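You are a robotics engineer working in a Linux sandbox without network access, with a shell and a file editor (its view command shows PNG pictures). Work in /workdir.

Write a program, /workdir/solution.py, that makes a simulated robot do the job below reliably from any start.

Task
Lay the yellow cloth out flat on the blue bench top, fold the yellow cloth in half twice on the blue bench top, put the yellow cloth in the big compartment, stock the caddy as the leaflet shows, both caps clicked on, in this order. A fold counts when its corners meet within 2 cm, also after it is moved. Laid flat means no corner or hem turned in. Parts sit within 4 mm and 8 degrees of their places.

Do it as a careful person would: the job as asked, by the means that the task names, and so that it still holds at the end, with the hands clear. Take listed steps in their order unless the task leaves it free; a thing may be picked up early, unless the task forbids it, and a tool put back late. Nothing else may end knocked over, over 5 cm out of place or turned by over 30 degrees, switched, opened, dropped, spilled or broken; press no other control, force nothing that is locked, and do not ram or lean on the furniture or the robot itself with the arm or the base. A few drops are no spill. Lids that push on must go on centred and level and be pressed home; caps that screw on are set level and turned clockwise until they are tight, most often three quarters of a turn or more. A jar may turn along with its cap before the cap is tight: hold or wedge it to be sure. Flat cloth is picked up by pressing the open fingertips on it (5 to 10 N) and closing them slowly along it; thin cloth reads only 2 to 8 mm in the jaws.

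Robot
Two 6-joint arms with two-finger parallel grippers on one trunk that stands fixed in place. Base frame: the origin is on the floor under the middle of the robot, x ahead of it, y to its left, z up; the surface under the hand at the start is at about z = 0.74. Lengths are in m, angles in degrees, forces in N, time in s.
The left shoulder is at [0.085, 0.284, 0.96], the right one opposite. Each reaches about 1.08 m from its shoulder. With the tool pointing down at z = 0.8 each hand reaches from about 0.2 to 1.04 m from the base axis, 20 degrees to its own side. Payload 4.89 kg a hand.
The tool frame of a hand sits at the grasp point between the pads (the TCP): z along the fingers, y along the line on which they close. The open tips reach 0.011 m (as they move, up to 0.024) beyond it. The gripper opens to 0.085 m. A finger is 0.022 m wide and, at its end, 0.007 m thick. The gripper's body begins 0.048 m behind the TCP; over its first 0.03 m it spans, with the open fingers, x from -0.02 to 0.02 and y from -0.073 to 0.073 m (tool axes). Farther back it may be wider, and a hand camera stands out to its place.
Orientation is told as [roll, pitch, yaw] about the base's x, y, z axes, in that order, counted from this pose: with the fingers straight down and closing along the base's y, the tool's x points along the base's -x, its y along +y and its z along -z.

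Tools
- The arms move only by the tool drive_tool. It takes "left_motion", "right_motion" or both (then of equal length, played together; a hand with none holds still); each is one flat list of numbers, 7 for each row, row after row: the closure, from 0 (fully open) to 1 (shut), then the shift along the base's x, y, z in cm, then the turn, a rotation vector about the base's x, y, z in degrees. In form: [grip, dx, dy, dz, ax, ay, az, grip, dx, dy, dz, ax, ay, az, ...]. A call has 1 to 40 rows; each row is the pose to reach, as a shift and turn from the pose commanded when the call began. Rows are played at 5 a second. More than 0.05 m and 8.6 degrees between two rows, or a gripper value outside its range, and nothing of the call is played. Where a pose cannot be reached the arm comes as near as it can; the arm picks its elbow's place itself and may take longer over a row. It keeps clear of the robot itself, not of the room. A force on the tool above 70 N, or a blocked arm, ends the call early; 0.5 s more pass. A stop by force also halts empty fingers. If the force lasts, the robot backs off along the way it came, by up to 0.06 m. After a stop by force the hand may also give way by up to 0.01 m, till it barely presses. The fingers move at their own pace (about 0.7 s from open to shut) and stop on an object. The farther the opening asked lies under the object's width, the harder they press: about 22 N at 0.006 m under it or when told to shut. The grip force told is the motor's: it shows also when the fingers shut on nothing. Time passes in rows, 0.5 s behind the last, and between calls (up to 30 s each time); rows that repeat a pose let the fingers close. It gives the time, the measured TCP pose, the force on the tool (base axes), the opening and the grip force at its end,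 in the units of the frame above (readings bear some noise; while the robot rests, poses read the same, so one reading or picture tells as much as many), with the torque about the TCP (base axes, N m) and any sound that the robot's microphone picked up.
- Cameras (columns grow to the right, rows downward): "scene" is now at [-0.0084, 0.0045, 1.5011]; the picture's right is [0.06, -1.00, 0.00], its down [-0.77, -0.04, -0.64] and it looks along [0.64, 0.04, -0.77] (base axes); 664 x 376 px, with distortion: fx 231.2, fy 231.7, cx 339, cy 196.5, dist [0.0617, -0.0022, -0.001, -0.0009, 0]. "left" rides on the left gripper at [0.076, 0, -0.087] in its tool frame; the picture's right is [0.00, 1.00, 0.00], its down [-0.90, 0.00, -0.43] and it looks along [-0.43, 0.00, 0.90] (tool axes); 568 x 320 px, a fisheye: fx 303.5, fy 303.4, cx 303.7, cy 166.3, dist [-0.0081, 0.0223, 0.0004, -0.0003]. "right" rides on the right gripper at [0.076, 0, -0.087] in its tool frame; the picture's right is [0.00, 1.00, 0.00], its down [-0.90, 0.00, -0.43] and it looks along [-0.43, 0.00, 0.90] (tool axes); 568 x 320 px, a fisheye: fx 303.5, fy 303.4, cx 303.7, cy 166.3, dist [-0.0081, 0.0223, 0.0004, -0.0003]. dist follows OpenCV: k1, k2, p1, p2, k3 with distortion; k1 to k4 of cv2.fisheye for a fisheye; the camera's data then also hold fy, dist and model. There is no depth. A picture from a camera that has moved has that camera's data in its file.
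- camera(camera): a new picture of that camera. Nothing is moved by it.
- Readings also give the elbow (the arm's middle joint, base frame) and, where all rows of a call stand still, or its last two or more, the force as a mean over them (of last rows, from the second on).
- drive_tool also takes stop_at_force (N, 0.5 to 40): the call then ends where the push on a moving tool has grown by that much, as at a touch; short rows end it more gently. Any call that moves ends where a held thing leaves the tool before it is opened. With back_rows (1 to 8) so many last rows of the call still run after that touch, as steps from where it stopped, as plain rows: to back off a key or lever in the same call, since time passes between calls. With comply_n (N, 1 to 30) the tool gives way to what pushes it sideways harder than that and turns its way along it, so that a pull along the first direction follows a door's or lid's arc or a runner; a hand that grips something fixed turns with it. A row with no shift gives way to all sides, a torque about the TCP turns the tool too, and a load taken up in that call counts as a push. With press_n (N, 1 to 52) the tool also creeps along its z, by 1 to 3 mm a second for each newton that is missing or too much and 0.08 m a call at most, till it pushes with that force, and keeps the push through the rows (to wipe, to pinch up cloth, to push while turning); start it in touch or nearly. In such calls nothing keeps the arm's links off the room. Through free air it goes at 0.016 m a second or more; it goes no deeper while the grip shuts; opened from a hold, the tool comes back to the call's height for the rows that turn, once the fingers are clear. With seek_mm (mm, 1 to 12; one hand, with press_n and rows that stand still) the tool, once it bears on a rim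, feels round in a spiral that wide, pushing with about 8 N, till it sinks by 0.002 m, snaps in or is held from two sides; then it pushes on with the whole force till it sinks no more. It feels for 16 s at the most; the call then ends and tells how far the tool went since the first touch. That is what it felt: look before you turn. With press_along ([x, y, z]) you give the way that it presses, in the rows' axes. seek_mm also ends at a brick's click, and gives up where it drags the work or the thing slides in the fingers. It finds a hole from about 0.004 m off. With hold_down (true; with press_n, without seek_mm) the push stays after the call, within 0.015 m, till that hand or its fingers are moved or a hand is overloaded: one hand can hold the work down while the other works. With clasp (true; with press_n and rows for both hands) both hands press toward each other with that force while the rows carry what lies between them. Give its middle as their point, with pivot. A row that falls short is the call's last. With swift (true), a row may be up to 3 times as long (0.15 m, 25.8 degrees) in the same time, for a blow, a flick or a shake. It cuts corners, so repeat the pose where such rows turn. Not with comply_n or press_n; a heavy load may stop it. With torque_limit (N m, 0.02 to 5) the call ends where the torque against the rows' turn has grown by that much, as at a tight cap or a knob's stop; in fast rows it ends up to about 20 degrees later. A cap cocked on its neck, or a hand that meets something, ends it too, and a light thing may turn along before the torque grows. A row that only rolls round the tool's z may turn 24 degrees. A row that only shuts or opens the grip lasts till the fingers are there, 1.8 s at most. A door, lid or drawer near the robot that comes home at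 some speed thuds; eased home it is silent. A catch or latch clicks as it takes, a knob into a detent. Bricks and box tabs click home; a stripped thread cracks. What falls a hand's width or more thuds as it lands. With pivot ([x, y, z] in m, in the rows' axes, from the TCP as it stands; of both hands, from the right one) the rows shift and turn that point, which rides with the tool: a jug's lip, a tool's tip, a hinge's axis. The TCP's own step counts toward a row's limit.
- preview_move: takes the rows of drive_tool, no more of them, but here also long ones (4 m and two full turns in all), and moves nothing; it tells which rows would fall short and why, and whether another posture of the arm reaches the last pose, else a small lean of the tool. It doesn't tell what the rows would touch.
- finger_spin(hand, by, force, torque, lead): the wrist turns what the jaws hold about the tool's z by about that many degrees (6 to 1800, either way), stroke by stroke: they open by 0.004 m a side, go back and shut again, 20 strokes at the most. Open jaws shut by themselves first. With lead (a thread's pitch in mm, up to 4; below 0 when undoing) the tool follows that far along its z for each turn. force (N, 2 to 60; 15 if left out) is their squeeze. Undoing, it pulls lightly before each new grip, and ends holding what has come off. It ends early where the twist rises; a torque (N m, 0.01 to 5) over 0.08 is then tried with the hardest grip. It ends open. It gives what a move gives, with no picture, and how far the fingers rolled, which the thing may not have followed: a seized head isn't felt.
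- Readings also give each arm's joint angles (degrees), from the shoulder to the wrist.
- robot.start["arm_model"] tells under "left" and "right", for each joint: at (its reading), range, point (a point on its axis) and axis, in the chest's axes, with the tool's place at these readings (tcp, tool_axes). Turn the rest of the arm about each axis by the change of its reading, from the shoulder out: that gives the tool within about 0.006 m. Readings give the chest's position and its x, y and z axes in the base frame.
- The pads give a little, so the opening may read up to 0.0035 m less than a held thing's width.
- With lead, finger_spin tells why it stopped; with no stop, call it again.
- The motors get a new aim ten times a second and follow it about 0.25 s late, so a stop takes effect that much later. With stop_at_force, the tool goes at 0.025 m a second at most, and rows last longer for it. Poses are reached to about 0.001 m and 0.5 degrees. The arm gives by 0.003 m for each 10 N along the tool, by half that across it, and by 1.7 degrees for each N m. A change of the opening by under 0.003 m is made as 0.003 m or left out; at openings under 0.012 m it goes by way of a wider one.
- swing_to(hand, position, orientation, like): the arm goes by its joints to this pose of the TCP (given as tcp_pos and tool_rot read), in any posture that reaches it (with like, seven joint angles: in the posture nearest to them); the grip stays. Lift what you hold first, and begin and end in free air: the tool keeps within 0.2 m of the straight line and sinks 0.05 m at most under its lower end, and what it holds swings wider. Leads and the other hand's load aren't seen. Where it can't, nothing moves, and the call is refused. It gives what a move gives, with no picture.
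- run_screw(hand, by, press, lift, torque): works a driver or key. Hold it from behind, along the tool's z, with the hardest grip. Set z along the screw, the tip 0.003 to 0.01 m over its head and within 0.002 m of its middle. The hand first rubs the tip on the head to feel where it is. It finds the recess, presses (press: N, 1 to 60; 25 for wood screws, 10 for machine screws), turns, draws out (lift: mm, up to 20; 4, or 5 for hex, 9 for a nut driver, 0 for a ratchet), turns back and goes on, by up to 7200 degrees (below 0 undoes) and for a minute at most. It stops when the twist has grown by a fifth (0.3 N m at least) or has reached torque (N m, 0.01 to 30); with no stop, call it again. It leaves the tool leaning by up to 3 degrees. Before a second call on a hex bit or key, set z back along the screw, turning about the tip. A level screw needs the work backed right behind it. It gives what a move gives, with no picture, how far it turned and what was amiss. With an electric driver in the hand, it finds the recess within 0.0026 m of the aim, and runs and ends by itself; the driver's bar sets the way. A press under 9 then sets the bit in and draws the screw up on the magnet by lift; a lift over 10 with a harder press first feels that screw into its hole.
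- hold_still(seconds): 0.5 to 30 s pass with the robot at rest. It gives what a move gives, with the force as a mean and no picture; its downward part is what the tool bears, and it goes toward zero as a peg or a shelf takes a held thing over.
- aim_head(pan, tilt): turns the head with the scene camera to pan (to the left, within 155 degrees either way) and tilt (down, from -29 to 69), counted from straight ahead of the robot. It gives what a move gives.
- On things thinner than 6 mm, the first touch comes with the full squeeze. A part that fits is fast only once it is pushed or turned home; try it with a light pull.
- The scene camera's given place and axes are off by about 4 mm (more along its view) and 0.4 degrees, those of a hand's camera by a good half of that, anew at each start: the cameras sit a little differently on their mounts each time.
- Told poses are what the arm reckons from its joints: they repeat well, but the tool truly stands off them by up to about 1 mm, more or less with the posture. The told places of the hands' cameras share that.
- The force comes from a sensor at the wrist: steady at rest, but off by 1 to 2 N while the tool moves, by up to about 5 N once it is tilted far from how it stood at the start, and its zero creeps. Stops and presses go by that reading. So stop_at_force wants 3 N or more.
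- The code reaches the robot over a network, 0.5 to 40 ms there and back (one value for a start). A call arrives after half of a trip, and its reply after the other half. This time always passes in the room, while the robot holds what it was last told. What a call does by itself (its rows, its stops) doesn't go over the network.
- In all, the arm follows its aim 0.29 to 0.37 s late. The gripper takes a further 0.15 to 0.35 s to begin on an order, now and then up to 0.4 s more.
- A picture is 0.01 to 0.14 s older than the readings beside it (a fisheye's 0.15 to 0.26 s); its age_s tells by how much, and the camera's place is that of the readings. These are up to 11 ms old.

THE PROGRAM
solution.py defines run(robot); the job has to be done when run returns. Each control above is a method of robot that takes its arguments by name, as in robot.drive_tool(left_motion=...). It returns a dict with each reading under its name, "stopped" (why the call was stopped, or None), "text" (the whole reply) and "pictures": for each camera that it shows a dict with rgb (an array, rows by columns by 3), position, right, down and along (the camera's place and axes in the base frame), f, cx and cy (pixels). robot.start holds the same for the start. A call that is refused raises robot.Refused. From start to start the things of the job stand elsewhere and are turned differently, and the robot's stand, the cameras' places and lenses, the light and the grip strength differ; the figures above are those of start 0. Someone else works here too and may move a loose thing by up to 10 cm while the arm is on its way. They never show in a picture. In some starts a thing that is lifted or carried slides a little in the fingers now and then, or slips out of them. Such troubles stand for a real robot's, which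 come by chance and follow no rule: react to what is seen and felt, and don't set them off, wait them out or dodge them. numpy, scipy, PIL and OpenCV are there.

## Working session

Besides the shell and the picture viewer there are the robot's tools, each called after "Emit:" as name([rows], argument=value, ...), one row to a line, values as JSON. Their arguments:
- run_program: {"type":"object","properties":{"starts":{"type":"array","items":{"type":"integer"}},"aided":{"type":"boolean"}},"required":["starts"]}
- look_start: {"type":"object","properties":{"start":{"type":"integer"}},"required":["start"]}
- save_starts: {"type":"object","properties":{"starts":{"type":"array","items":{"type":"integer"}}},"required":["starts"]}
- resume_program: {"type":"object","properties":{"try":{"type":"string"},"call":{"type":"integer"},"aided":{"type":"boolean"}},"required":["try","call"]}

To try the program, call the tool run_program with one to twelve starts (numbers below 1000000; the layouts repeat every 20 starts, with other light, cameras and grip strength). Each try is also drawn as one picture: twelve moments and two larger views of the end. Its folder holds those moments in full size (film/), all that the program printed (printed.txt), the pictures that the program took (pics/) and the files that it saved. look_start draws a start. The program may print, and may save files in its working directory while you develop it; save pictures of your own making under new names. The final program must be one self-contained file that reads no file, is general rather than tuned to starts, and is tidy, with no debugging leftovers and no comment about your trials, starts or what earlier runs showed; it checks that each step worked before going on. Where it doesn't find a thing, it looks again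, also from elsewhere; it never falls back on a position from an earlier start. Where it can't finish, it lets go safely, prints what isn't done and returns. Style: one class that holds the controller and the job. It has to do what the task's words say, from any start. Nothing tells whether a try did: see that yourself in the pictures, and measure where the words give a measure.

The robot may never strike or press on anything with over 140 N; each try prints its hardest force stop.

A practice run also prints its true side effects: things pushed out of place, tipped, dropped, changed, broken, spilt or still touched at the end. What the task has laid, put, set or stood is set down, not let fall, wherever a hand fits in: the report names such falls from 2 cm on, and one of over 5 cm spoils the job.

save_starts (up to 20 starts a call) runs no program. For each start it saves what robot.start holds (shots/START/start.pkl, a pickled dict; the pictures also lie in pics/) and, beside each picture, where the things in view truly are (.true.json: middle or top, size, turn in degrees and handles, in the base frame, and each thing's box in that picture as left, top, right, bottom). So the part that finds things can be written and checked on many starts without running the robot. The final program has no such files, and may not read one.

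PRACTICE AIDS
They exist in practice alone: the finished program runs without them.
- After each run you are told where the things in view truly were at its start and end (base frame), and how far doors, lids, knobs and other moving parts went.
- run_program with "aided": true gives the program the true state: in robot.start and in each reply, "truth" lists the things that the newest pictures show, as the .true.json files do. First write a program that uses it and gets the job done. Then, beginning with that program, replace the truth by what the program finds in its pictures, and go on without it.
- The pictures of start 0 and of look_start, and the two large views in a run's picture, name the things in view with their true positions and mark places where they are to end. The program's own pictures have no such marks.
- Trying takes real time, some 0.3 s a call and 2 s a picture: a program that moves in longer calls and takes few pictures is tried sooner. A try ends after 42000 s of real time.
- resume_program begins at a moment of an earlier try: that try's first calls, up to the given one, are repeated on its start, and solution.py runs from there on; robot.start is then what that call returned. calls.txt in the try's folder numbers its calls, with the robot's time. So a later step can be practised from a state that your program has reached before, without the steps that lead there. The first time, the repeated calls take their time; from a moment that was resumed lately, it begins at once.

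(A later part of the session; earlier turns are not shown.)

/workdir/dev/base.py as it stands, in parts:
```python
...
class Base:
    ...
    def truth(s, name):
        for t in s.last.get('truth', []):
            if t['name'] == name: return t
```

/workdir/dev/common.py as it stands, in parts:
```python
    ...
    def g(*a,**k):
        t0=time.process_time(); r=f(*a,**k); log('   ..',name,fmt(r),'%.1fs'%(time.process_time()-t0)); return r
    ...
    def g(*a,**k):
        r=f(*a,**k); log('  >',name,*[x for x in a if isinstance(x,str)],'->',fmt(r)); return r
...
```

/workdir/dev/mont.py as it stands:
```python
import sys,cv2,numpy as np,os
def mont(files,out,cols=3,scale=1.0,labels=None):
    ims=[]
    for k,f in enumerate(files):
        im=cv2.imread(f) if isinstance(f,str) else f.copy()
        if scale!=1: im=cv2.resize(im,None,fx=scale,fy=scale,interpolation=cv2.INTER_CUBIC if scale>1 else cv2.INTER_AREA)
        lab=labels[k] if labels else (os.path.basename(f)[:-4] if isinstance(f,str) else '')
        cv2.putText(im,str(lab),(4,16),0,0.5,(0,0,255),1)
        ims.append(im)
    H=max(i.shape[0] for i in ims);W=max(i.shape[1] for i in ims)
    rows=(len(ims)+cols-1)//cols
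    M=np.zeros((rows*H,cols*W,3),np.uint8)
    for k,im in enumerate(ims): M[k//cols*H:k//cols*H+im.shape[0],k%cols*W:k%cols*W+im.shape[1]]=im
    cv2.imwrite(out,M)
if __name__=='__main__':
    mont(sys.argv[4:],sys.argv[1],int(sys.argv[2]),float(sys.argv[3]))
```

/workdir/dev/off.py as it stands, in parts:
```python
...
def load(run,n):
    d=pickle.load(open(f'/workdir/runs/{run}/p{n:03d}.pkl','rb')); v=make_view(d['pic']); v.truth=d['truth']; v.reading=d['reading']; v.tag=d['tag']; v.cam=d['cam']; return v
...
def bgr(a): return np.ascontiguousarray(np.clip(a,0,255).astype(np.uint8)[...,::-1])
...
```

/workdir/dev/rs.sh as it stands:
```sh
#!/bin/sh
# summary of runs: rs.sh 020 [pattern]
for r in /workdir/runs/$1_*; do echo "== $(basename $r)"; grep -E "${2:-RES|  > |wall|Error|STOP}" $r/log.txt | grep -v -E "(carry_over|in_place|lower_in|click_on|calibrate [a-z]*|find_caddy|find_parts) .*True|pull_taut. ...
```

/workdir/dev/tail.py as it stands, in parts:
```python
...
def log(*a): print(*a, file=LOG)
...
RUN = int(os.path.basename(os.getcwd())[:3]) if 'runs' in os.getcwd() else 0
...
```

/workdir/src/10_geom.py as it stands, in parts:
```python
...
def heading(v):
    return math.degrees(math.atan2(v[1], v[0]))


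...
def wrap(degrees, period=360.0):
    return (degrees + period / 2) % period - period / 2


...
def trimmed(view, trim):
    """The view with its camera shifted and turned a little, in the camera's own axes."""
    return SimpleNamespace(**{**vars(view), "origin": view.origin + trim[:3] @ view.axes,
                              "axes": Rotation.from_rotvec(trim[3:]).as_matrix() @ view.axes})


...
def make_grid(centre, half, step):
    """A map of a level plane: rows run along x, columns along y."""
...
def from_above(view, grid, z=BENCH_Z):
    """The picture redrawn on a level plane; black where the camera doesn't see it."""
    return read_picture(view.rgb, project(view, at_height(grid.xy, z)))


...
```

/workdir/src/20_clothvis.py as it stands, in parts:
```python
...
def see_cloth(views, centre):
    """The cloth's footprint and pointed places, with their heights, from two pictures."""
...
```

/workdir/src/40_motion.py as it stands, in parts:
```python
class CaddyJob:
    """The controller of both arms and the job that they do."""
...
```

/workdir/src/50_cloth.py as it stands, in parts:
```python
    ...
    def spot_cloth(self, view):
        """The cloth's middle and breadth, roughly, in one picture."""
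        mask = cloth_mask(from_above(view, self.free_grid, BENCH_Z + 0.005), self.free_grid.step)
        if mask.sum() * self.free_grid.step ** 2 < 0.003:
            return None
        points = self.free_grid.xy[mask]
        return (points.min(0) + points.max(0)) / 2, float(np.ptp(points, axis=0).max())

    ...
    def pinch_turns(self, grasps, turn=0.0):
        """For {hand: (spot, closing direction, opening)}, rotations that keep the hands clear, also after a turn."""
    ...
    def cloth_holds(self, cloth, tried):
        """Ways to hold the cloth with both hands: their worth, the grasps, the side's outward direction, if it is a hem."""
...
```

```bash
cd /workdir; cat src/25_caddyvis.py src/30_parts.py
```

```text
# ---------------------------------------------------------------- seeing the caddy

def insert_pattern(u, w):
    """The insert from above, light on dark, and where that pattern reaches."""
    outside = np.maximum(np.abs(u) - INSERT_HALF[0], np.abs(w) - INSERT_HALF[1])
    light = outside < 0
    for x, y, radius in HOLES.values():
        light &= np.hypot(u + INSERT_AT[0] - x, w - y) > radius
    return light, outside < 0.007


def best_match(image, grid, pattern, half, yaws):
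    """The frame (x, y, yaw) at which a pattern fits a map best, and how well."""
    cells = round(half / grid.step)
    offsets = grid.step * (np.moveaxis(np.indices((2 * cells + 1,) * 2), 0, -1) - cells)
    image, best = np.pad(image, cells, "edge").astype(np.float32), (-1.0, None)
    for yaw in yaws:
        values, mask = (a.astype(np.float32) for a in pattern(offsets @ way(yaw), offsets @ way(yaw + 90)))
        values = mask * (values - values[mask > 0].mean())
        total, squares = (cv2.matchTemplate(a, mask, cv2.TM_CCORR) for a in (image, image ** 2))
        spread = np.maximum(squares - total ** 2 / mask.sum(), 0) + 0.01 * mask.sum()
        fit = cv2.matchTemplate(image, values, cv2.TM_CCORR) / np.sqrt(spread * (values ** 2).sum())
        cell = np.unravel_index(np.argmax(fit), fit.shape)
        if fit[cell] > best[0]:
            best = float(fit[cell]), np.r_[grid.xy[cell], yaw]
    return best


def spot_caddy(view, centre, half):
    """The caddy's frame, roughly, if its insert shows within so far of a place."""
    grid = make_grid(centre, half, 0.003)
    light = np.log(from_above(view, grid, INSERT_TOP).min(-1) + 25)
    fit, frame = best_match(light, grid, insert_pattern, 0.12, range(-180, 180, 4))
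    return np.r_[placed(frame, np.negative(INSERT_AT)), frame[2]] if fit > 0.55 else None


def insert_colour(view, frame):
    """The colour in which a picture shows the bare middle line of the insert."""
    uv = project(view, at_height(placed(frame, [(0.1, w) for w in np.arange(-0.03, 0.08, 0.005)]), INSERT_TOP))
    return np.median(read_picture(view.rgb, uv), 0)


def tray_pattern(u, w):
    outside = np.maximum(np.abs(u) - TRAY_HALF[0], np.abs(w) - TRAY_HALF[1])
    return outside > 0, np.abs(outside) < 0.014


def spot_tray(views, centre):
    """The tray's frame, from where the bench's blue ends in several pictures."""
    frame = np.r_[centre, 0]
    for half, step, turns in ((0.42, 0.004, range(0, 180, 3)), (0.2, 0.001, np.arange(-2, 2.1, 0.5))):
        grid = make_grid(frame[:2], half, step)
        points = at_height(grid.xy, TRAY_RIM - 0.002)
        seen = [read_picture(view.valid, project(view, points)) for view in views]
        blue = sum(share * is_bench(from_above(view, grid, TRAY_RIM - 0.002)) for view, share in zip(views, seen))
        fit, frame = best_match((blue + 0.05) / (sum(seen) + 0.1), grid, tray_pattern, 0.2, frame[2] + np.array(turns))
    return frame if fit > 0.5 else None


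def hole_rims(frame, names):
    """Points round the named holes, and the same a millimetre farther out."""
    ring = np.array([way(angle) for angle in range(0, 360, 10)])
    holes = np.array([HOLES[name] for name in names])[:, None]
    return [at_height(placed(frame, holes[..., :2] + (holes[..., 2:] + more) * ring).reshape(-1, 2), INSERT_TOP)
            for more in (0.0, 0.001)]


def find_rims(view, frame, names, reach):
    """Where the holes' rims show within reach of their due places: which points, their pixels and normals."""
    rim, outer = (project(view, points) for points in hole_rims(frame, names))
    normals = unit(outer - rim)
    steps = np.linspace(-1, 1, 41) * (reach * np.median(np.linalg.norm(outer - rim, axis=1)) / 0.001 + 2)
    grey = cv2.GaussianBlur(view.rgb.mean(-1), (0, 0), 0.7)
    lines = rim[:, None] + steps[:, None] * normals[:, None]
    inner, beyond = (read_picture(grey, lines + side * 0.7 * normals[:, None], np.nan) for side in (-1, 1))
    rise = np.nan_to_num(beyond - inner)
    peak = np.clip(rise.argmax(1), 1, len(steps) - 2)
    before, top, after = (rise[np.arange(len(rise)), peak + k] for k in (-1, 0, 1))
    shift = steps[peak] + (steps[1] - steps[0]) * (before - after) / np.minimum(2 * (before - 2 * top + after), -1e-6)
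    found = (top > 0.12 * beyond[:, -1]) & (top >= np.maximum(before, after)) & (read_picture(view.valid, rim) > 0.5)
    return found, (rim + shift[:, None] * normals)[found], normals[found]


def fit_caddy(views, frame, names, reach, calibrate=False):
    """The caddy's frame from the rims of its empty holes, the camera's trim and the share of the rims that fit."""
    start = np.r_[frame, np.zeros(6), 0.35]
    spread = np.r_[0.02, 0.02, 6.0, np.r_[[0.002] * 3, [0.004] * 3] * (1.0 if calibrate else 1e-3), 0.15]

    def misses(scaled):
        values = start + scaled * spread
        rims = hole_rims(values[:3], names)[0]
        return np.concatenate([((project(trimmed(view, values[3:9]), rims[found]) - uv) * normals).sum(1)
                               - values[9]
                               for view, (found, uv, normals) in zip(views, seen)] + [scaled])

    scaled = np.zeros(10)
    for reach in (reach, reach / 2, 0.001, 0.001):
        values = start + scaled * spread
        seen = [find_rims(trimmed(view, values[3:9]), values[:3], names, reach) for view in views]
        scaled = optimize.least_squares(misses, scaled, loss="soft_l1", f_scale=0.5).x
    values = start + scaled * spread
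    return values[:3], values[3:9], (np.abs(misses(scaled)[:-10]) < 1).sum() / (36 * len(names) * len(views))


# ---------------------------------------------------------------- seeing round parts

def radius_at(part, heights):
    return np.interp(heights, part.heights, part.radii, left=0, right=0)


def middle_of(part, pose):
    return pose[0] + part.height / 2 * pose[1]


def mantle(part, pose, heights, count):
    """Rings of points round a part, with their outward directions. A pose is (foot, axis)."""
    foot, axis = pose
    first = unit(np.cross(axis, [0.6, 0.8, 0.0] if abs(axis[2]) > 0.7 else UP))
    angles = np.linspace(0, 2 * np.pi, count, endpoint=False)[:, None]
    out = np.broadcast_to(np.cos(angles) * first + np.sin(angles) * np.cross(axis, first), (len(heights), count, 3))
    return foot + heights[:, None, None] * axis + radius_at(part, heights)[:, None, None] * out, out


def slope_at(part, heights):
    return (radius_at(part, heights + 1e-5) - radius_at(part, heights - 1e-5)) / 2e-5


def hidden(part, pose, points, eye):
    """Which points lie behind the part as seen from the eye."""
    distance = np.linalg.norm(eye - points, axis=-1, keepdims=True)
    nearest = np.maximum(((middle_of(part, pose) - points) * (eye - points)).sum(-1, keepdims=True)
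                         / distance - 0.06, 0)
    probes = points + (nearest + np.arange(0.001, 0.125, 0.002)[:, None, None]) * (eye - points) / distance - pose[0]
    along = probes @ pose[1]
    aside = np.sqrt(np.maximum((probes ** 2).sum(-1) - along ** 2, 0))
    return (aside < radius_at(part, along) - 0.0004).any(0)


def part_edges(part, pose, eye):
    """The lines that a part draws in a picture: points on them and their directions."""
    foot, axis = pose
    rings, out = mantle(part, pose, part.heights, round(2600 * part.radii.max()))
    slopes = np.r_[1e6, np.diff(part.radii) / np.diff(part.heights), -1e6][:, None, None]
    below, above = (((out - s * axis) * (eye - rings)).sum(-1) > 0 for s in (slopes[:-1], slopes[1:]))
    drawn = (below != above) | np.isin(part.heights, part.rims)[:, None]
    points, directions = [rings[drawn]], [np.cross(axis, out)[drawn]]
    heights = np.arange(0.00125, part.height, 0.0025)
    radii, slopes, centres = radius_at(part, heights), slope_at(part, heights), foot + heights[:, None] * axis
    rise = (eye - centres) @ axis
    toward = eye - centres - rise[:, None] * axis
    cosines = (radii + slopes * rise) / np.linalg.norm(toward, axis=1)
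    sines, grazed = np.sqrt(np.maximum(1 - cosines ** 2, 0)), np.abs(cosines) < 1
    for side in (1, -1):
        out = cosines[:, None] * unit(toward) + side * sines[:, None] * np.cross(axis, unit(toward))
        points.append((centres + radii[:, None] * out)[grazed])
        directions.append((axis + slopes[:, None] * out)[grazed])
    points, directions = np.vstack(points), unit(np.vstack(directions))
    seen = ~hidden(part, pose, points, eye)
    return points[seen], directions[seen]


def part_faces(part, pose, eye):
    """Points of a part that face the eye: where they are, their colours' names and the areas that they show."""
    foot, axis = pose
    heights = np.arange(0.002, part.height, 0.004)
    rings, out = mantle(part, pose, heights, 12)
    areas = 0.004 * np.pi / 6 * radius_at(part, heights)[:, None, None] * (out - slope_at(part, heights)[:, None, None] * axis)
    points, areas, heights = rings.reshape(-1, 3), areas.reshape(-1, 3), np.repeat(heights, 12)
    for end, outward in ((part.height, axis), (0.0, -axis)):
        middle, rim = foot + end * axis, mantle(part, pose, np.array([end]), 8)[0][0]
        points = np.vstack([points, middle + 0.4 * (rim - middle), middle + 0.75 * (rim - middle)])
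        areas = np.vstack([areas, np.tile(outward * np.pi * radius_at(part, end) ** 2 / 16, (16, 1))])
        heights = np.r_[heights, np.full(16, end)]
    shown = (areas * unit(eye - points)).sum(1)
    seen = (shown > 0.25 * np.linalg.norm(areas, axis=1)) & ~hidden(part, pose, points, eye)
    bands = np.searchsorted([top for top, _ in part.bands], 1000 * heights[seen] - 0.01)
    return points[seen], np.array([colour for _, colour in part.bands])[bands], shown[seen]


def study(view, white):
    """Add to a view its colour gradients and a map for each colour; white is how its camera shows the insert."""
    rgb = cv2.GaussianBlur(view.rgb * np.float32(180 / white), (0, 0), 0.8)
    level = np.log(rgb + 12)
    tones = np.dstack([level[..., 0] - level[..., 1], level[..., 2] - level[..., 1], level.max(-1)])
    view.colours = {}
    for name, (mean, spread) in COLOURS.items():
        likeness = np.exp(-0.5 * (((tones - np.float32(mean)) / np.float32(spread)) ** 2).sum(-1))
        view.colours[name] = likeness - cv2.blur(likeness, (121, 121))
    layers = np.dstack([np.sqrt(rgb) / 4, 1.5 * tones[..., :2]])
    gy, gx = np.gradient(layers, axis=(0, 1))
    view.edges = np.dstack([(a * b).sum(-1) for a, b in ((gx, gx), (gx, gy), (gy, gy))] + [view.valid])
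    return view


def likeness(views, part, pose, shifts, floor=0.0):
    """How well the pictures show what a part has above a floor, for some shifts of its pose: from 0 to about 1."""
    total, weight = np.zeros(len(shifts)), np.zeros(len(shifts))
    for view in views:
        points, directions = part_edges(part, pose, view.origin)
        points, directions = points[points[:, 2] > floor], directions[points[:, 2] > floor]
        y, x = unit(project(view, points + 0.001 * directions) - project(view, points)).T
        xx, xy, yy, valid = np.moveaxis(read_picture(view.edges, project(view, points + shifts[:, None])), -1, 0)
        contrast = np.sqrt(np.maximum(x * x * xx - 2 * x * y * xy + y * y * yy, 0))
        edges = contrast / (contrast + 0.1) * (2 * contrast ** 2 / (xx + yy + 1e-5) - 1)
        points, colours, areas = part_faces(part, pose, view.origin)
        uv = project(view, points + shifts[:, None])
        faces = np.zeros(uv.shape[:-1])
        for colour in set(colours):
            faces[:, colours == colour] = read_picture(view.colours[colour], uv[:, colours == colour])
        shown = read_picture(view.valid, uv) * (points[:, 2] > floor) * areas / areas.sum()
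        share = valid.mean(1)
        total += 0.7 * (edges * valid).mean(1) + 0.5 * share * (faces * shown).sum(1) / (shown.sum(1) + 0.1)
        weight += share
    return total / np.maximum(weight, min(0.6 * len(views), 1.5))


def settle(views, part, pose, reach, directions=((1, 0, 0), (0, 1, 0)), floor=0.0):
    """Shift a pose within a reach to where the pictures show the part best; gives the pose and its likeness."""
    foot, axis = pose
    while True:
        count = max(3, math.ceil(reach / 0.0016))
        steps = np.linspace(-reach, reach, 2 * count + 1)
        shifts = np.array(list(itertools.product(steps, repeat=len(directions)))) @ np.array(directions, float)
        scores = likeness(views, part, (foot, axis), shifts, floor)
        foot, reach = foot + shifts[np.argmax(scores)], 1.2 * reach / count
        if reach < 0.0002:
            return (foot, axis), float(scores.max())


def colour_peaks(views, colour, grid, z, radius, count):
    """The places on a level plane at which the pictures agree best on a spot of a colour."""
    points = at_height(grid.xy, z)
    total, seen = np.zeros(grid.shape), np.zeros(grid.shape)
    for view in views:
        uv = project(view, points)
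        valid = read_picture(view.valid, uv)
        total, seen = total + valid * read_picture(view.colours[colour], uv), seen + valid
    size = 0.7 * radius / grid.step
    xx, xy, yy = (-size ** 2 * ndimage.gaussian_filter(total / (seen + 0.5), size, order) for order in ((2, 0), (1, 1), (0, 2)))
    spot = (xx + yy) / 2 - 0.8 * np.hypot((xx - yy) / 2, xy)
    peaks = (spot == ndimage.maximum_filter(spot, round(0.025 / grid.step))) & (spot > 0.02)
    return grid.xy[peaks][np.argsort(-spot[peaks])[:count]]


def lying_pose(part, mark, yaw, floor):
    """The pose of a part that lies with its top toward a direction and its most telling spot over a place."""
    rise = math.atan(max(0.0, ((part.radii - part.radii[0]) / np.maximum(part.heights, 0.02)).max()))
    axis = xyz(way(yaw) * math.cos(rise), math.sin(rise))
    return xyz(mark - part.mark * axis[:2], floor + part.radii[0] * math.cos(rise)), axis


def settle_lying(views, part, mark, floor):
    """The best pose of a part that lies near a place, and its likeness."""
    yaw = 0.0
    for turns, along, aside in ((range(0, 360, 15), np.arange(-part.mark, part.height - part.mark + 0.004, 0.004), np.arange(-0.006, 0.007, 0.003)),
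                                (np.arange(-12, 13, 2), np.arange(-0.004, 0.005, 0.002), np.arange(-0.006, 0.007, 0.001))):
        fits = []
        for turn in turns:
            shifts = placed(np.r_[0, 0, yaw + turn], list(itertools.product(-along, aside)))
            scores = likeness(views, part, lying_pose(part, mark, yaw + turn, floor), at_height(shifts, 0))
            fits.append((scores.max(), yaw + turn, *(mark + shifts[np.argmax(scores)])))
        _, yaw, *mark = max(fits)
    return settle(views, part, lying_pose(part, mark, yaw, floor), 0.002)
```

```bash
cd /workdir; sed -n 322,366p runs/040_start84/log.txt | cut -c1-190
```

```text
#237 camera left measure<pick_up
#238 t531.3 pick_up<stock L[0.4348 0.0825 0.8108][0 -0 0] F[-0.4 0.6 0.0] T[-0.08 -0.05 0.01] g32.9/0 
#239 camera left measure<pick_up
#240 t533.2 pick_up<stock L[0.4348 0.0826 0.8109][0 -0 0] F[-0.1 0.5 0.0] T[-0.09 -0.02 0.01] g21.2/18 
#241 t534.5 pick_up<stock L[0.4348 0.0825 0.8314][0 -0 0] F[0.0 0.4 -0.9] T[-0.05 0.01 0.00] g21.2/18 
  > pick_up swab tube -> [-1.3 0.2 -66.9 5.2 1.7 1000.0]
#242 t537.4 carry_over<stock L[0.5970 -0.0362 0.9372][0 -1 0] F[-0.1 0.5 -0.1] T[-0.06 0.01 0.02] g21.2/18 
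  > carry_over swab tube -> True
#243 camera left take_aim<stock
   .. fit_caddy [0.6094 0.0915 -95.1139][0.0 0.0 -0.0 0.0 -0.0 -0.0]1.00 0.1s
  > take_aim swab tube -> [-1.3 1.4 -67.9 5.2 1.7 1000.0]
#244 t540.0 lower_in<stock L[0.5996 -0.0377 0.8432][0 -1 0] F[-0.3 0.8 -0.4] T[-0.10 -0.02 0.01] g21.2/18 
#245 t541.6 lower_in<stock L[0.5992 -0.0380 0.8355][0 -1 0] F[-0.7 0.3 -0.5] T[-0.07 -0.01 -0.02] g21.2/18 STOP stopped in row 6 (left hand): the force on the tool changed by as much as was 
#246 t560.1 press<lower_in L[0.5952 -0.0356 0.8146][0 -1 -0] F[0.3 2.7 7.5] T[0.11 -0.15 0.02] g21.2/18  the left tool went since the first touch: [-0.0041, 0.0019, -0.0003]
  > lower_in swab tube -> True
#247 t561.9 release<stock L[0.5951 -0.0356 0.8145][0 -1 -0] F[-0.3 0.4 0.0] T[-0.09 -0.01 -0.01] g33.1/0 
#248 t563.4 release<stock L[0.5940 -0.0367 0.8695][0 -1 -0] F[-0.1 0.5 -0.5] T[-0.08 0.01 0.00] g33.1/0 
#249 camera left measure<in_place
  > in_place swab tube -> False
#250 t566.2 view_from<find_parts L[0.3938 -0.0779 0.9800][-0 -0 -0] F[0.1 0.5 -0.1] T[-0.07 0.02 0.01] g84.9/0 
#251 camera left view_from<find_parts
#252 t568.9 view_from<find_parts L[0.3751 0.0538 0.9799][-0 -0 -0] F[-0.4 0.3 -0.3] T[-0.05 -0.07 0.00] g84.9/0 
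#253 camera left view_from<find_parts
#254 t571.5 view_from<find_parts L[0.4254 0.1704 0.9804][-0 -0 -0] F[0.1 0.3 -0.4] T[-0.04 0.03 0.00] g84.9/0 
#255 camera left view_from<find_parts
#256 t574.2 view_from<find_parts L[0.3979 0.3030 0.9803][-0 -0 -0] F[-0.4 0.8 -0.5] T[-0.12 -0.04 0.00] g84.9/0 
#257 camera left view_from<find_parts
  > find_parts -> True
#258 t586.5 pick_up<stock L[0.5248 0.0499 0.8311][-0 50 174] F[0.0 -0.1 -0.7] T[0.05 -0.03 0.16] g32.9/0 
#259 camera left measure<pick_up
#260 t589.0 pick_up<stock L[0.5236 0.0480 0.7966][-0 50 174] F[0.1 0.4 -1.3] T[0.00 -0.09 0.11] g32.9/0 
#261 camera left measure<pick_up
#262 t590.3 pick_up<stock L[0.5234 0.0479 0.8310][-0 50 174] F[0.2 0.3 -1.3] T[0.01 -0.08 0.11] g32.9/0 
#263 t592.6 pick_up<stock L[0.5253 0.0478 0.8308][-0 50 174] F[-0.5 0.5 -0.7] T[0.00 -0.07 0.09] g32.9/0 
#264 camera left measure<pick_up
#265 t595.1 pick_up<stock L[0.5256 0.0468 0.7959][-0 50 174] F[0.0 0.4 -0.8] T[-0.01 -0.03 0.11] g32.9/0 
#266 camera left measure<pick_up
#267 t596.4 pick_up<stock L[0.5251 0.0473 0.8308][-0 50 174] F[-0.3 0.3 -1.1] T[0.00 -0.12 0.09] g32.9/0 
#268 t598.7 pick_up<stock L[0.5254 0.0470 0.8308][-0 50 174] F[-0.3 0.1 -1.2] T[0.01 -0.10 0.14] g32.9/0 
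#269 camera left measure<pick_up
#270 t601.2 pick_up<stock L[0.5247 0.0472 0.7957][-0 50 174] F[-0.1 0.4 -1.3] T[-0.03 -0.11 0.10] g32.9/0 
#271 camera left measure<pick_up
#272 t602.5 pick_up<stock L[0.5246 0.0472 0.8305][-0 50 174] F[-0.3 0.5 -1.7] T[-0.02 -0.15 0.09] g32.9/0 
  > pick_up swab tube -> None
#273 t609.0 view_from<find_parts L[0.3934 -0.0784 0.9800][-0 -0 0] F[-0.2 0.9 -0.3] T[-0.13 0.00 0.00] g85.1/0 
```

```bash
cd /workdir; cat dev/fv.py dev/sv.py dev/jaw2.py dev/e5.py; grep -n camera runs/047_start89/log.txt
```

```text
# fv.py RUNGLOB... : survey pictures after each RES with true corners
exec(open('/workdir/dev/off.py').read())
rows=[]; S=int(os.environ.get('S',230)); H=float(os.environ.get('H',0.115))
for d in sorted(sum([glob.glob(f'/workdir/runs/{a}*') for a in sys.argv[1:]],[])):
    run=os.path.basename(d); last=None; row=[]
    for l in open(d+'/log.txt'):
        if 'camera right' in l and 'view_cloth' in l: last=int(l.split()[0][1:])
        if '> survey_cloth' in l and last:
            v=load(run,last); t=v.truth['yellow cloth']; last0=last; last=None
            if t['lies_open']>0.4 or 'RES flat' not in open(d+'/log.txt').read().split(f'#{last0} ')[0] and run[:3] in os.environ.get('FULL',''): continue
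            C=np.array(t['own_corners']); g=make_grid(t['centre'][:2],H,2*H/S); im=bgr(from_above(v,g,C[:,2].mean())[::-1,::-1]); px=lambda p:tuple(int(x) for x in (np.array(g.shape)-1-(np.array(p[:2])-g.corner)/g.step)[::-1])
            for k,p in enumerate(C): cv2.putText(im,str(k),px(p),0,0.4,(0,0,255),1); cv2.circle(im,px(p),1,(0,0,255),-1)
            cv2.putText(im,f'{run[:3]}/{run[9:]} #{last0} {1000*np.linalg.norm(C[:,None]-C[None],axis=-1).max():.0f}',(2,12),0,0.45,(255,255,255),1); row.append(im)
    rows+=row
n=int(os.environ.get('N',6)); rows+=[rows[0]*0]*(-len(rows)%n)
cv2.imwrite('/workdir/tmp/a.png',np.vstack([np.hstack(rows[i:i+n]) for i in range(0,len(rows),n)]))
# sv.py RUNPREFIX [maxcols] [starts...] : montage of survey pictures, one row a start
exec(open('/workdir/dev/off.py').read())
pre=sys.argv[1]; M=int(sys.argv[2]) if len(sys.argv)>2 else 8; rows=[]; S=int(os.environ.get('S',190))
for d in sorted(glob.glob(f'/workdir/runs/{pre}_*')):
    run=os.path.basename(d)
    if len(sys.argv)>3 and run.split('start')[1] not in sys.argv[3:]: continue
    L=open(d+'/log.txt').read().split('\n'); row=[]; last=None
    for l in L:
        if 'camera right' in l and 'view_cloth' in l: last=int(l.split()[0][1:])
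        if '> survey_cloth' in l and last:
            v=load(run,last); m=cloth_mask(from_above(v,make_grid(v.origin,0.45,0.004)),0.004); P=make_grid(v.origin,0.45,0.004).xy[m]
            cen=(P.min(0)+P.max(0))/2 if len(P) else v.origin; half=0.21
            g=make_grid(cen,half,2*half/S); im=bgr(from_above(v,g)[::-1,::-1]); px=lambda p:tuple(int(x) for x in (np.array(g.shape)-1-(np.array(p[:2])-g.corner)/g.step)[::-1])
            t=v.truth.get('yellow cloth')
            for k,p in enumerate(t['own_corners'] if t else []): cv2.putText(im,str(k),px(p),0,0.4,(0,0,255),1); cv2.circle(im,px(p),2,(0,0,255),-1)
            cv2.putText(im,run[9:]+f' #{last}',(2,12),0,0.45,(255,255,255),1); row.append(im); last=None
    if row: row=row[:M]; rows.append(np.hstack(row+[row[0]*0]*(M-len(row))))
cv2.imwrite('/workdir/tmp/a.png',np.vstack(rows))
# jaw2.py RUN tag1 tag2 : hand pictures whose tag holds these words, one row a start
exec(open('/workdir/dev/off.py').read())
rows=[]; Z=float(os.environ.get('Z',1.3)); W,H=int(os.environ.get('W',230)),int(os.environ.get('H',150))
for d in sorted(glob.glob(f'/workdir/runs/{sys.argv[1]}_*')):
    run=os.path.basename(d); row=[]
    if os.environ.get('ONLY') and run.split('start')[1] not in os.environ['ONLY'].split(): continue
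    ns=[int(l.split()[0][1:]) for l in open(d+'/log.txt') if ' camera ' in l and any(t in l for t in sys.argv[2:])]
    for n in ns:
        v=load(run,n); r=v.reading; h=v.cam
        pos=np.array(r[h+'_tcp_pos']); rot=Rotation.from_euler('xyz',r[h+'_tool_rot'],degrees=True)
        c=project(v,(pos+rot.apply([-0.011,0,-.012]))[None])[0]
        im=cv2.getRectSubPix(bgr(v.rgb),(W,H),(float(c[0]),float(c[1])-15)); im=cv2.resize(im,None,fx=Z,fy=Z,interpolation=cv2.INTER_CUBIC)
        cv2.putText(im,f'{run[9:]} {h[0]}{n} g{1000*r[h+"_finger_gap"]:.1f}',(2,12),0,.45,(255,255,255),1); row.append(im)
    if row: rows.append(row)
M=max(map(len,rows)); cv2.imwrite('/workdir/tmp/a.png',np.vstack([np.hstack(r+[r[0]*0]*(M-len(r))) for r in rows]))
exec(open('/workdir/dev/off.py').read())
import re,time
for d in sorted(glob.glob('/workdir/runs/%s_*'%sys.argv[1]))[:int(sys.argv[2])]:
    run=os.path.basename(d); L=open(d+'/log.txt').read().split('\n')
    fits=[[np.array(x.split(),float) for x in re.findall(r'\[([^\]]*)\]',l)] for l in L if '.. fit_caddy' in l]
    j=CaddyJob.__new__(CaddyJob); j.caddy=fits[1][0]; j.tray=None; j.parts={}; j.free_grid=make_grid((0.7,0),(0.55,0.8),0.004); j.free=np.ones(j.free_grid.shape,bool); j.laid_toward=np.zeros(2)
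    last=[]; print(run)
    for l in L:
        if 'RES flat' in l: break
        if 'camera right' in l and 'view_cloth' in l: last.append(int(l.split()[0][1:]))
        if '> survey_cloth' in l and len(last)>1:
            V=[trimmed(load(run,n),fits[2][1]/1000) for n in last[-2:]]; last=[]
            t0=time.time(); c=see_cloth(V,j.spot_cloth(V[0])[0]); C=np.array(V[1].truth['yellow cloth']['own_corners'])
            r=j.choose_hold(c,[]); near=lambda q:'c%d+%.0f'%(np.linalg.norm(C[:,:2]-q,axis=1).argmin(),1000*np.linalg.norm(C[:,:2]-q,axis=1).min())
            print('  %.2f'%c.spread,[int(is_flat(c,k)) for k in range(4)],c.quad and 'w%.1f b%.1f'%(c.quad.wavy*1e3,c.quad.blunt*1e3),r and (' '.join(near(g[0]) for g in r[0].values()),int(r[2][0]),r[3]),'%.1fs'%(time.time()-t0))
2:#2 camera right view_cloth<survey_cloth
4:#4 camera right view_cloth<survey_cloth
12:#8 camera left pinch<fold_once
14:#9 camera right pinch<fold_once
28:#18 camera right view_cloth<survey_cloth
30:#20 camera right view_cloth<survey_cloth
39:#25 camera right scoop<fold_again
44:#30 camera left pinch<fold_again
47:#32 camera left pinch<fold_again
51:#34 camera left fold_again
54:#36 camera left leave<fold_again
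55:#37 camera right leave<fold_again
60:#41 camera right view_cloth<survey_cloth
62:#43 camera right view_cloth<survey_cloth
69:#48 camera left pinch<stow
71:#49 camera left pinch<stow
74:#51 camera left pinch<stow
78:#53 camera left stow
87:#60 camera right view_cloth<survey_cloth
89:#62 camera right view_cloth<survey_cloth
```

```bash
cd /workdir; cat > dev/tv.py <<'EOF'
# tv.py RUN n1 n2 ... : top views (z = cloth corners) of given pictures, large
exec(open('/workdir/dev/off.py').read())
S=int(os.environ.get('S',420)); H=float(os.environ.get('H',0.115)); row=[]
for a in sys.argv[1:]:
    if '_' in a: run=a; continue
    v=load(run,int(a)); t=v.truth['yellow cloth']; C=np.array(t['own_corners']); g=make_grid(t['centre'][:2],H,2*H/S)
    im=bgr(from_above(v,g,float(os.environ.get('Z',C[:,2].min()+.002)))[::-1,::-1]); px=lambda p:tuple(int(x) for x in (np.array(g.shape)-1-(np.array(p[:2])-g.corner)/g.step)[::-1])
    for k,p in enumerate(C): cv2.putText(im,str(k),px(p),0,0.4,(0,0,255),1); cv2.circle(im,px(p),1,(0,0,255),-1)
    cv2.putText(im,f'{run} #{a}',(2,12),0,0.45,(255,255,255),1); row.append(im)
n=int(os.environ.get('N',3)); row+=[row[0]*0]*(-len(row)%n)
cv2.imwrite('/workdir/tmp/a.png',np.vstack([np.hstack(row[i:i+n]) for i in range(0,len(row),n)]))
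EOF
python3 dev/tv.py 047_start89 41 43 62
```

```text
(no output)
```

View /workdir/tmp/a.png

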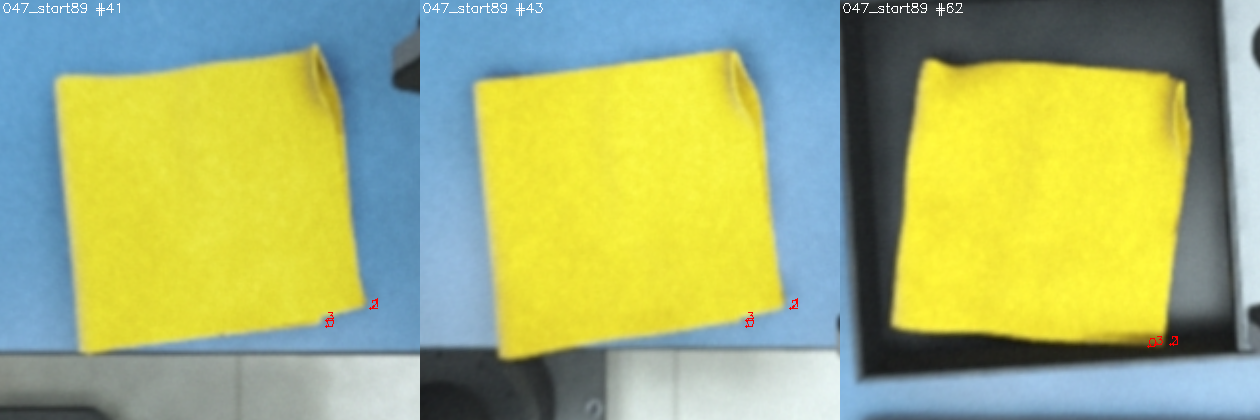

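```bash
cd /workdir; S=140 python3 dev/sv.py 040 11 85 91 80 86 88 90; dev/rs.sh 040_start85 2>/dev/null; for s in 85 91; do grep -E "  > (survey|choose_hold|pinch|shake|lay_down)|reach" runs/040_start$s/log.txt | sed 's/  > //; s/survey_cloth ->/S/; s/choose_hold ->/P/' | cut -c1-110 | sed 's/\[[-0-9 ]*\] z\[[-0-9 ]*\]//' | tr '\n' ';' | cut -c1-2600; echo; done
```

```text
== 040_start85_*
S 0.24 [126 161 115 267] wavy 21.7 blunt 26.3 |  open 0.24;P c2+30(-73) c1+23(50) near;pinch -> True 3.2 3.2;lay_down -> True 3.2 3.2;S 0.25 [204 120 232 82] wavy 28.5 blunt 18.3 |  open 0.26;P c2+85(29) c3+16(10) far;pinch -> True 2.7 3.2;lay_down -> True 2.7 3.2;S 0.28 [128 173 110 254] wavy 17.8 blunt 12.7 |  open 0.29;P c2+30(-70) c3+8(12) far;pinch -> True 2.7 4.8;lay_down -> True 2.7 4.8;S 0.27 |  open 0.28;pinch -> True 84.8 3.2;lay_down -> True 84.8 3.2;shake_out -> None;S 0.40 |  open 0.41;P c0+30(16) c1+76(108) near;pinch -> True 2.7 2.4;lay_down -> True 2.7 2.4;S 0.49 |  open 0.49;P c1+27(-148) c2+28(-57) far;pinch -> True 2.4 4.1;lay_down -> True 2.4 4.1;S 0.45 |  open 0.46;P c1+31(-137) c2+14(-19) far;pinch -> True 3.2 6.5;lay_down -> True 3.2 6.5;S 0.40 |  open 0.41;P c1+39(-141) c2+58(72) far;pinch -> True 8.8 3.2;lay_down -> True 4.8 3.6;S 0.32 |  open 0.33;pinch -> True 84.8 5.3;lay_down -> True 84.8 5.3;shake_out -> None;S 0.23 [149 165 148 118] wavy 17.2 blunt 22.7 |  open 0.22;P c2+74(-1) c0+54(126) near;pinch -> True 4.8 4.8;lay_down -> True 4.8 4.8;S 0.24 [169 139 121 148] wavy 16.1 blunt 18.7 |  open 0.23;P c3+32(-168) c0+49(58) far;pinch -> True 2.4 4.4;lay_down -> True 2.4 4.1;

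S 0.28 [172 129 131 292] wavy 25.6 blunt 23.7 |  open 0.28;P c0+50(-55) c3+30(64) near;pinch -> True 7.8 1.9;lay_down -> True 6.7 1.9;S 0.32 [78 166 285 216] wavy 23.1 blunt 24.2 |  open 0.33;P c0+29(-46) c2+30(32) far;#51 t111.5 pinch<lay_flat L[0.3988 -0.2087 0.8952][-0 0 -46] F[0.3 0.8 0.2] T[-0.13 0.06 0.00] g44.8/0 R[0.585;#59 t123.5 pinch<lay_flat R[0.5853 -0.2575 0.8288][0 -0 32] F[-0.2 0.3 0.2] T[-0.04 -0.02 0.03] g44.8/0  right;pinch -> False 44.8 44.8;#60 t124.3 view_cloth<survey_cloth L[0.3987 -0.2107 0.8245][0 -0 -46] F[-0.5 0.1 -0.3] T[-0.03 -0.04 -0.02] g4;S 0.32 [77 167 285 218] wavy 22.9 blunt 24.2 |  open 0.33;P c0+30(-47) c2+30(32) far;pinch -> True 5.9 3.0;#78 t160.4 swing_cloth<spread_out L[0.4102 -0.2157 0.7949][0 0 -47] F[0.3 0.1 -0.4] T[-0.02 0.06 -0.04] g5.9/1;#79 t161.0 swing_cloth<spread_out L[0.4102 -0.2157 0.7949][0 0 -47] F[0.3 0.0 -0.2] T[-0.01 0.06 -0.04] g5.9/1;S 0.32 |  open 0.33;pinch -> True 85.1 3.0;lay_down -> True 85.1 3.0;shake_out -> None;S 0.30 |  open 0.30;P c2+33(26) c0+35(47) near;pinch -> True 3.0 8.1;lay_down -> True 3.0 7.0;S 0.35 |  open 0.37;P c3+12(-56) c0+34(56) far;pinch -> True 3.7 3.7;lay_down -> True 3.7 3.3;S 0.69 [291 178 293 229] wavy 8.8 blunt 5.3 |  open 0.68;P c2+23(-57) c1+37(51) near;pinch -> True 3.3 3.3;lay_down -> True 3.0 3.3;S 0.70 [224 272 210 290] wavy 4.9 blunt 9.2 |  open 0.69;P c3+6(38) c0+37(136) far;pinch -> True 2.2 3.7;lay_down -> True 2.2 3.7;S 0.69 [289 175 280 249] wavy 20.0 blunt 11.8 |  open 0.68;P c2+29(-49) c1+42(44) near;pinch -> True 3.3 3.7;lay_down -> True 3.3 3.7;S 0.67 [277 216 269 214] wavy 11.3 blunt 18.0 |  open 0.66;P c3+1(29) c0+40(133) far;pinch -> True 3.7 3.3;lay_down -> True 3.7 3.3;S 0.58 [266 147 291 217] wavy 7.2 blunt 8.1 |  open 0.58;P c2+28(-44) c1+38(45) near;pinch ->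 True 3.3 3.3;lay_down -> True 3.3 3.3;
```

View /workdir/tmp/a.png

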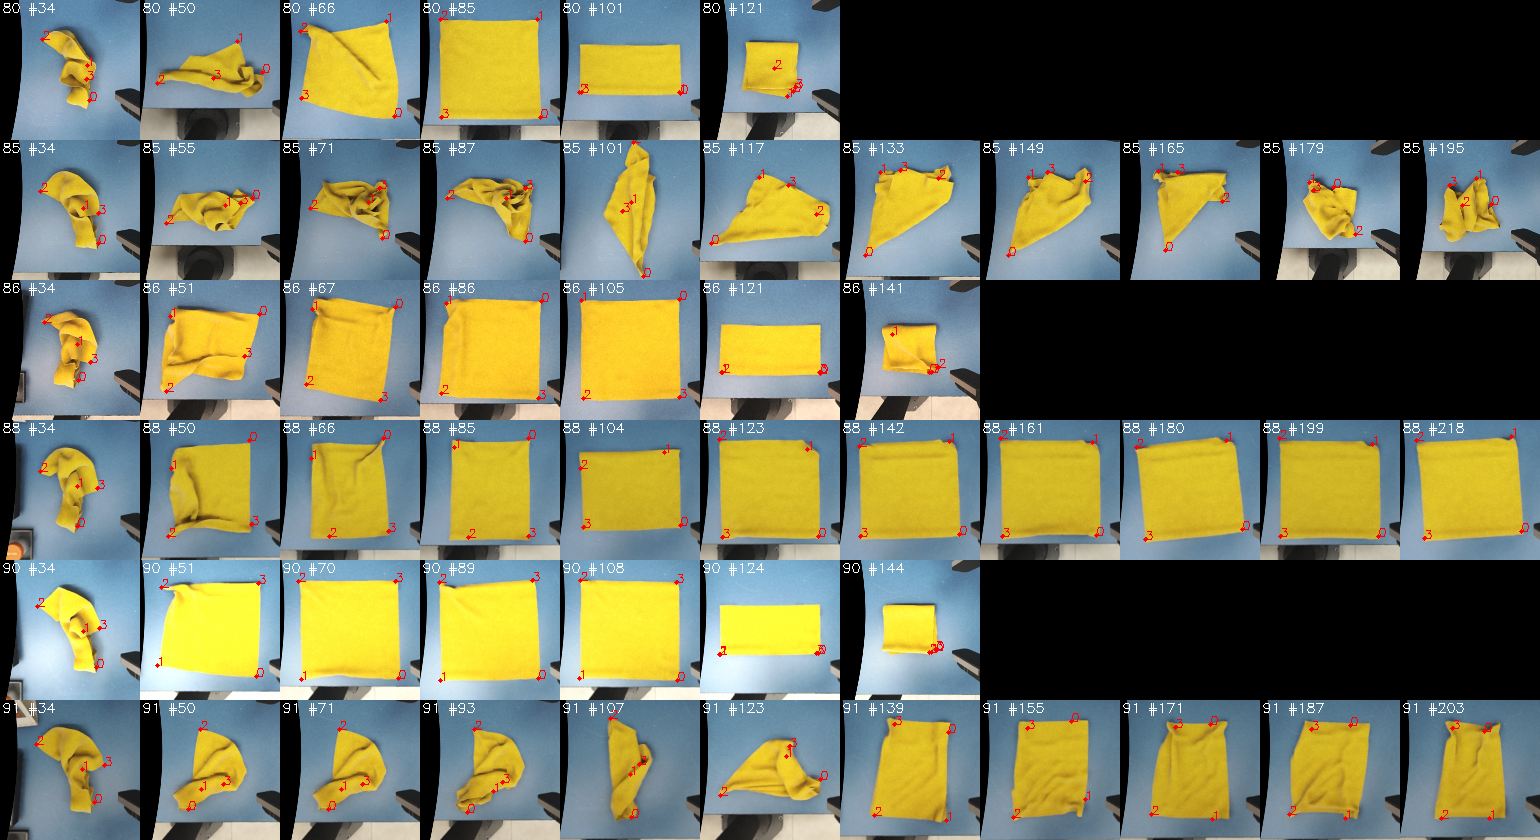

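```bash
cd /workdir; cat > dev/e10.py <<'EOF'
# e10.py RUN start... : offline holds with reasons
exec(open('/workdir/dev/off.py').read())
import re,time
for s in sys.argv[2:]:
    d='/workdir/runs/%s_start%s'%(sys.argv[1],s)
    run=os.path.basename(d); L=open(d+'/log.txt').read().split('\n')
    fits=[[np.array(x.split(),float) for x in re.findall(r'\[([^\]]*)\]',l)] for l in L if '.. fit_caddy' in l]
    j=CaddyJob.__new__(CaddyJob); j.caddy=fits[1][0]; j.tray=None; j.parts={}; j.free_grid=make_grid((0.7,0),(0.55,0.8),0.004); j.free=np.ones(j.free_grid.shape,bool); j.laid_toward=np.zeros(2); j.can_travel=lambda *a:True
    last=[]; print(run)
    for l in L:
        if 'RES flat' in l: break
        if 'camera right' in l and 'view_cloth' in l: last.append(int(l.split()[0][1:]))
        if '> survey_cloth' in l and len(last)>1:
            V=[trimmed(load(run,n),fits[2][1]/1000) for n in last[-2:]]; n=last[-1]; last=[]
            c=see_cloth(V,j.spot_cloth(V[0])[0]); C=np.array(V[1].truth['yellow cloth']['own_corners'])
            near=lambda q:'c%d+%.0f'%(np.linalg.norm(C[:,:2]-q,axis=1).argmin(),1000*np.linalg.norm(C[:,:2]-q,axis=1).min())
            o=[]
            for w,(a,b),out,hem in sorted(j.cloth_holds(c,[]),key=lambda h:-h[0])[:3]:
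                ok=j.pinch_turns({'left':a,'right':b},wrap(90-heading(a[0]-b[0])))
                o.append('%.3f %s %s h%.0f %s%s'%(w,near(a[0]),near(b[0]),heading(a[0]-b[0]),'H'*hem,'' if ok else 'NO'))
            print(' #%d %.2f'%(n,c.spread),' '.join('%s:%.1f'%(near(k.at),k.odds) for k in c.corners if k.odds>.05),'||',' | '.join(o))
EOF
python3 dev/e10.py 040 85 91 88
```

```text
040_start85
 #34 0.24 c2+2:1.0 c3+2:0.6 c3+40:0.2 c0+5:0.2 c0+11:0.3 c0+65:0.1 || 0.275 c2+30 c1+23 h66  | 0.138 c2+30 c0+24 h41  | 0.126 c2+30 c0+47 h46 
 #55 0.25 c3+45:0.9 c0+12:0.1 || 0.032 c2+85 c3+15 h91  | 0.021 c2+30 c3+15 h107  | 0.004 c2+30 c3+11 h105 
 #71 0.28 c2+1:0.7 c3+22:0.5 c2+89:0.4 || 0.143 c2+81 c3+8 h90  | 0.128 c2+30 c3+8 h104  | 0.029 c2+30 c0+27 h69 
 #87 0.27 c0+1:0.7 c3+24:0.1 || 0.075 c3+11 c0+29 h-5 NO | 0.066 c0+29 c3+11 h175  | 0.019 c2+57 c0+29 h52 
 #101 0.40 c2+2:0.4 c1+102:0.8 || 0.039 c1+76 c0+30 h-4  | 0.034 c0+30 c1+76 h176  | 0.022 c3+42 c2+31 h156 
 #117 0.49 c1+7:0.3 || 0.017 c1+27 c2+28 h66  | 0.011 c0+33 c1+27 h142  | 0.006 c1+27 c2+24 h61 
 #133 0.45 c2+47:0.7 c2+47:0.2 c1+1:0.6 c1+38:0.2 || 0.286 c1+31 c2+14 h90  | 0.082 c1+46 c2+14 h97  | 0.057 c1+31 c2+36 h84 
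 #149 0.40 c1+1:0.9 c2+67:0.3 c2+37:0.1 || 0.115 c1+39 c2+58 h74  | 0.062 c1+39 c2+11 h101 NO | 0.046 c1+39 c0+54 h-18 
 #165 0.32 c2+55:0.2 c1+3:0.4 c2+83:0.4 c2+10:0.2 || 0.177 c1+27 c2+62 h88  | 0.057 c1+27 c2+68 h90  | 0.052 c1+27 c2+29 h76 
 #179 0.23 c0+71:0.6 c2+4:0.8 c3+37:0.1 c2+72:0.3 || 0.051 c2+74 c0+54 h152  | 0.037 c3+32 c2+27 h51  | 0.027 c3+32 c0+54 h96 
 #195 0.24 c0+7:0.4 c2+91:0.1 c3+4:0.4 c2+94:0.2 c0+73:0.3 || 0.050 c3+32 c0+48 h57  | 0.029 c2+54 c0+48 h88  | 0.028 c2+54 c0+37 h94 NO
040_start91
 #34 0.28 c2+1:1.0 c0+44:0.2 c3+1:0.5 c0+2:0.4 c0+23:0.4 c0+62:0.1 || 0.218 c2+31 c0+28 h33 NO | 0.186 c2+31 c3+30 h71 NO | 0.176 c2+31 c0+32 h36 NO
 #50 0.32 c2+0:1.0 c0+62:0.3 c0+22:0.8 || 0.395 c2+30 c0+29 h-14  | 0.374 c0+29 c2+30 h166  | 0.112 c1+45 c2+30 h162 
 #71 0.32 c2+0:1.0 c0+62:0.2 c0+23:0.8 || 0.415 c2+30 c0+30 h-14  | 0.394 c0+30 c2+30 h166  | 0.084 c1+43 c2+30 h162 
 #93 0.32 c0+3:0.5 c3+29:0.1 c2+1:0.2 c0+70:0.2 || 0.060 c2+38 c0+28 h-17  | 0.052 c0+28 c2+38 h163  | 0.029 c0+28 c3+19 h114 
 #107 0.30 c2+1:0.7 c0+16:0.1 c0+36:0.2 c3+66:0.2 || 0.052 c2+35 c0+34 h4  | 0.048 c2+35 c0+22 h10  | 0.040 c0+34 c2+35 h-176 
 #123 0.35 c3+19:0.8 c0+2:0.8 c0+40:0.1 || 0.044 c3+12 c0+34 h34  | 0.023 c2+38 c0+29 h91  | 0.019 c1+60 c0+29 h48 
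 #139 0.69 c1+1:0.4 c2+14:0.9 c0+26:0.5 || 1.418 c0+13 c1+34 h-2 H | 1.188 c1+34 c0+13 h178 H | 0.592 c2+23 c1+37 h86 
 #155 0.70 c0+52:0.8 c3+24:0.3 || 0.243 c3+6 c0+37 h92  | 0.124 c0+37 c1+27 h-3  | 0.106 c1+27 c0+37 h177 
 #171 0.69 c2+2:0.9 c1+50:0.4 || 0.635 c2+30 c1+42 h89  | 0.160 c0+26 c1+42 h4  | 0.129 c1+42 c0+26 h-176 
 #187 0.67 c1+1:0.4 c0+59:0.8 c3+29:0.8 c1+38:0.1 || 0.477 c1+31 c0+40 h171  | 0.445 c3+1 c0+40 h90  | 0.401 c0+40 c1+37 h-7 
 #203 0.58 c1+47:0.8 c2+11:0.2 || 0.194 c2+28 c1+38 h90  | 0.053 c0+26 c1+38 h4  | 0.042 c1+38 c0+26 h-176 
040_start88
 #34 0.26 c3+2:0.7 c2+1:0.9 c0+6:0.1 c0+64:0.1 || 0.267 c2+39 c3+28 h64  | 0.040 c2+39 c0+27 h15  | 0.026 c2+39 c0+55 h14 NO
 #50 0.68 c0+1:0.9 || 0.186 c0+29 c3+19 h1 NO | 0.152 c3+19 c0+29 h-179  | 0.060 c1+57 c0+29 h93 
 #66 0.72 c2+56:1.0 c3+2:1.0 c1+49:0.4 || 38.249 c1+29 c2+50 h-1 H | 31.573 c2+50 c1+29 h179 H | 27.952 c2+30 c3+29 h93 H
 #85 0.80 c2+57:0.9 c0+2:0.8 c3+2:0.8 c1+26:0.7 || 54.045 c0+37 c3+32 h0 HNO | 51.520 c1+9 c2+49 h-1 H | 44.005 c3+32 c0+37 h-180 H
 #104 0.81 c2+54:0.7 c0+2:0.9 c3+2:0.9 c1+46:0.5 || 72.026 c3+32 c0+32 h92 H | 42.229 c2+50 c1+14 h92 HNO | 42.116 c3+33 c0+31 h92 H
 #123 0.99 c2+2:0.7 c0+3:1.0 c3+1:0.9 || 74.180 c3+31 c0+29 h90 H | 49.591 c2+29 c3+40 h2 H | 43.161 c3+33 c0+31 h90 H
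 #142 0.98 c3+3:0.9 c0+3:1.0 c2+10:0.9 || 73.730 c3+34 c0+30 h91 H | 58.441 c2+20 c3+31 h1 H | 47.081 c3+31 c2+20 h-179 H
 #161 0.97 c0+4:0.6 c3+2:0.6 c2+2:0.7 || 40.652 c2+32 c3+36 h1 H | 32.870 c3+36 c2+32 h-179 H | 20.634 c2+35 c3+30 h1 H
 #180 0.98 c0+3:1.0 c3+1:0.8 c2+5:0.6 || 70.827 c3+33 c0+28 h96 H | 45.293 c2+26 c3+32 h6 H | 41.341 c3+33 c0+30 h96 H
 #199 1.00 c0+3:0.9 c3+3:0.8 c2+4:0.7 || 66.303 c3+33 c0+27 h90 H | 49.345 c2+32 c3+35 h1 H | 40.274 c3+35 c2+32 h-179 H
 #218 1.01 c0+4:0.9 c2+4:0.9 c3+2:0.9 c1+5:0.2 || 70.354 c3+35 c0+28 h94 H | 58.553 c2+33 c3+32 h5 H | 45.722 c3+32 c2+33 h-175 H
```

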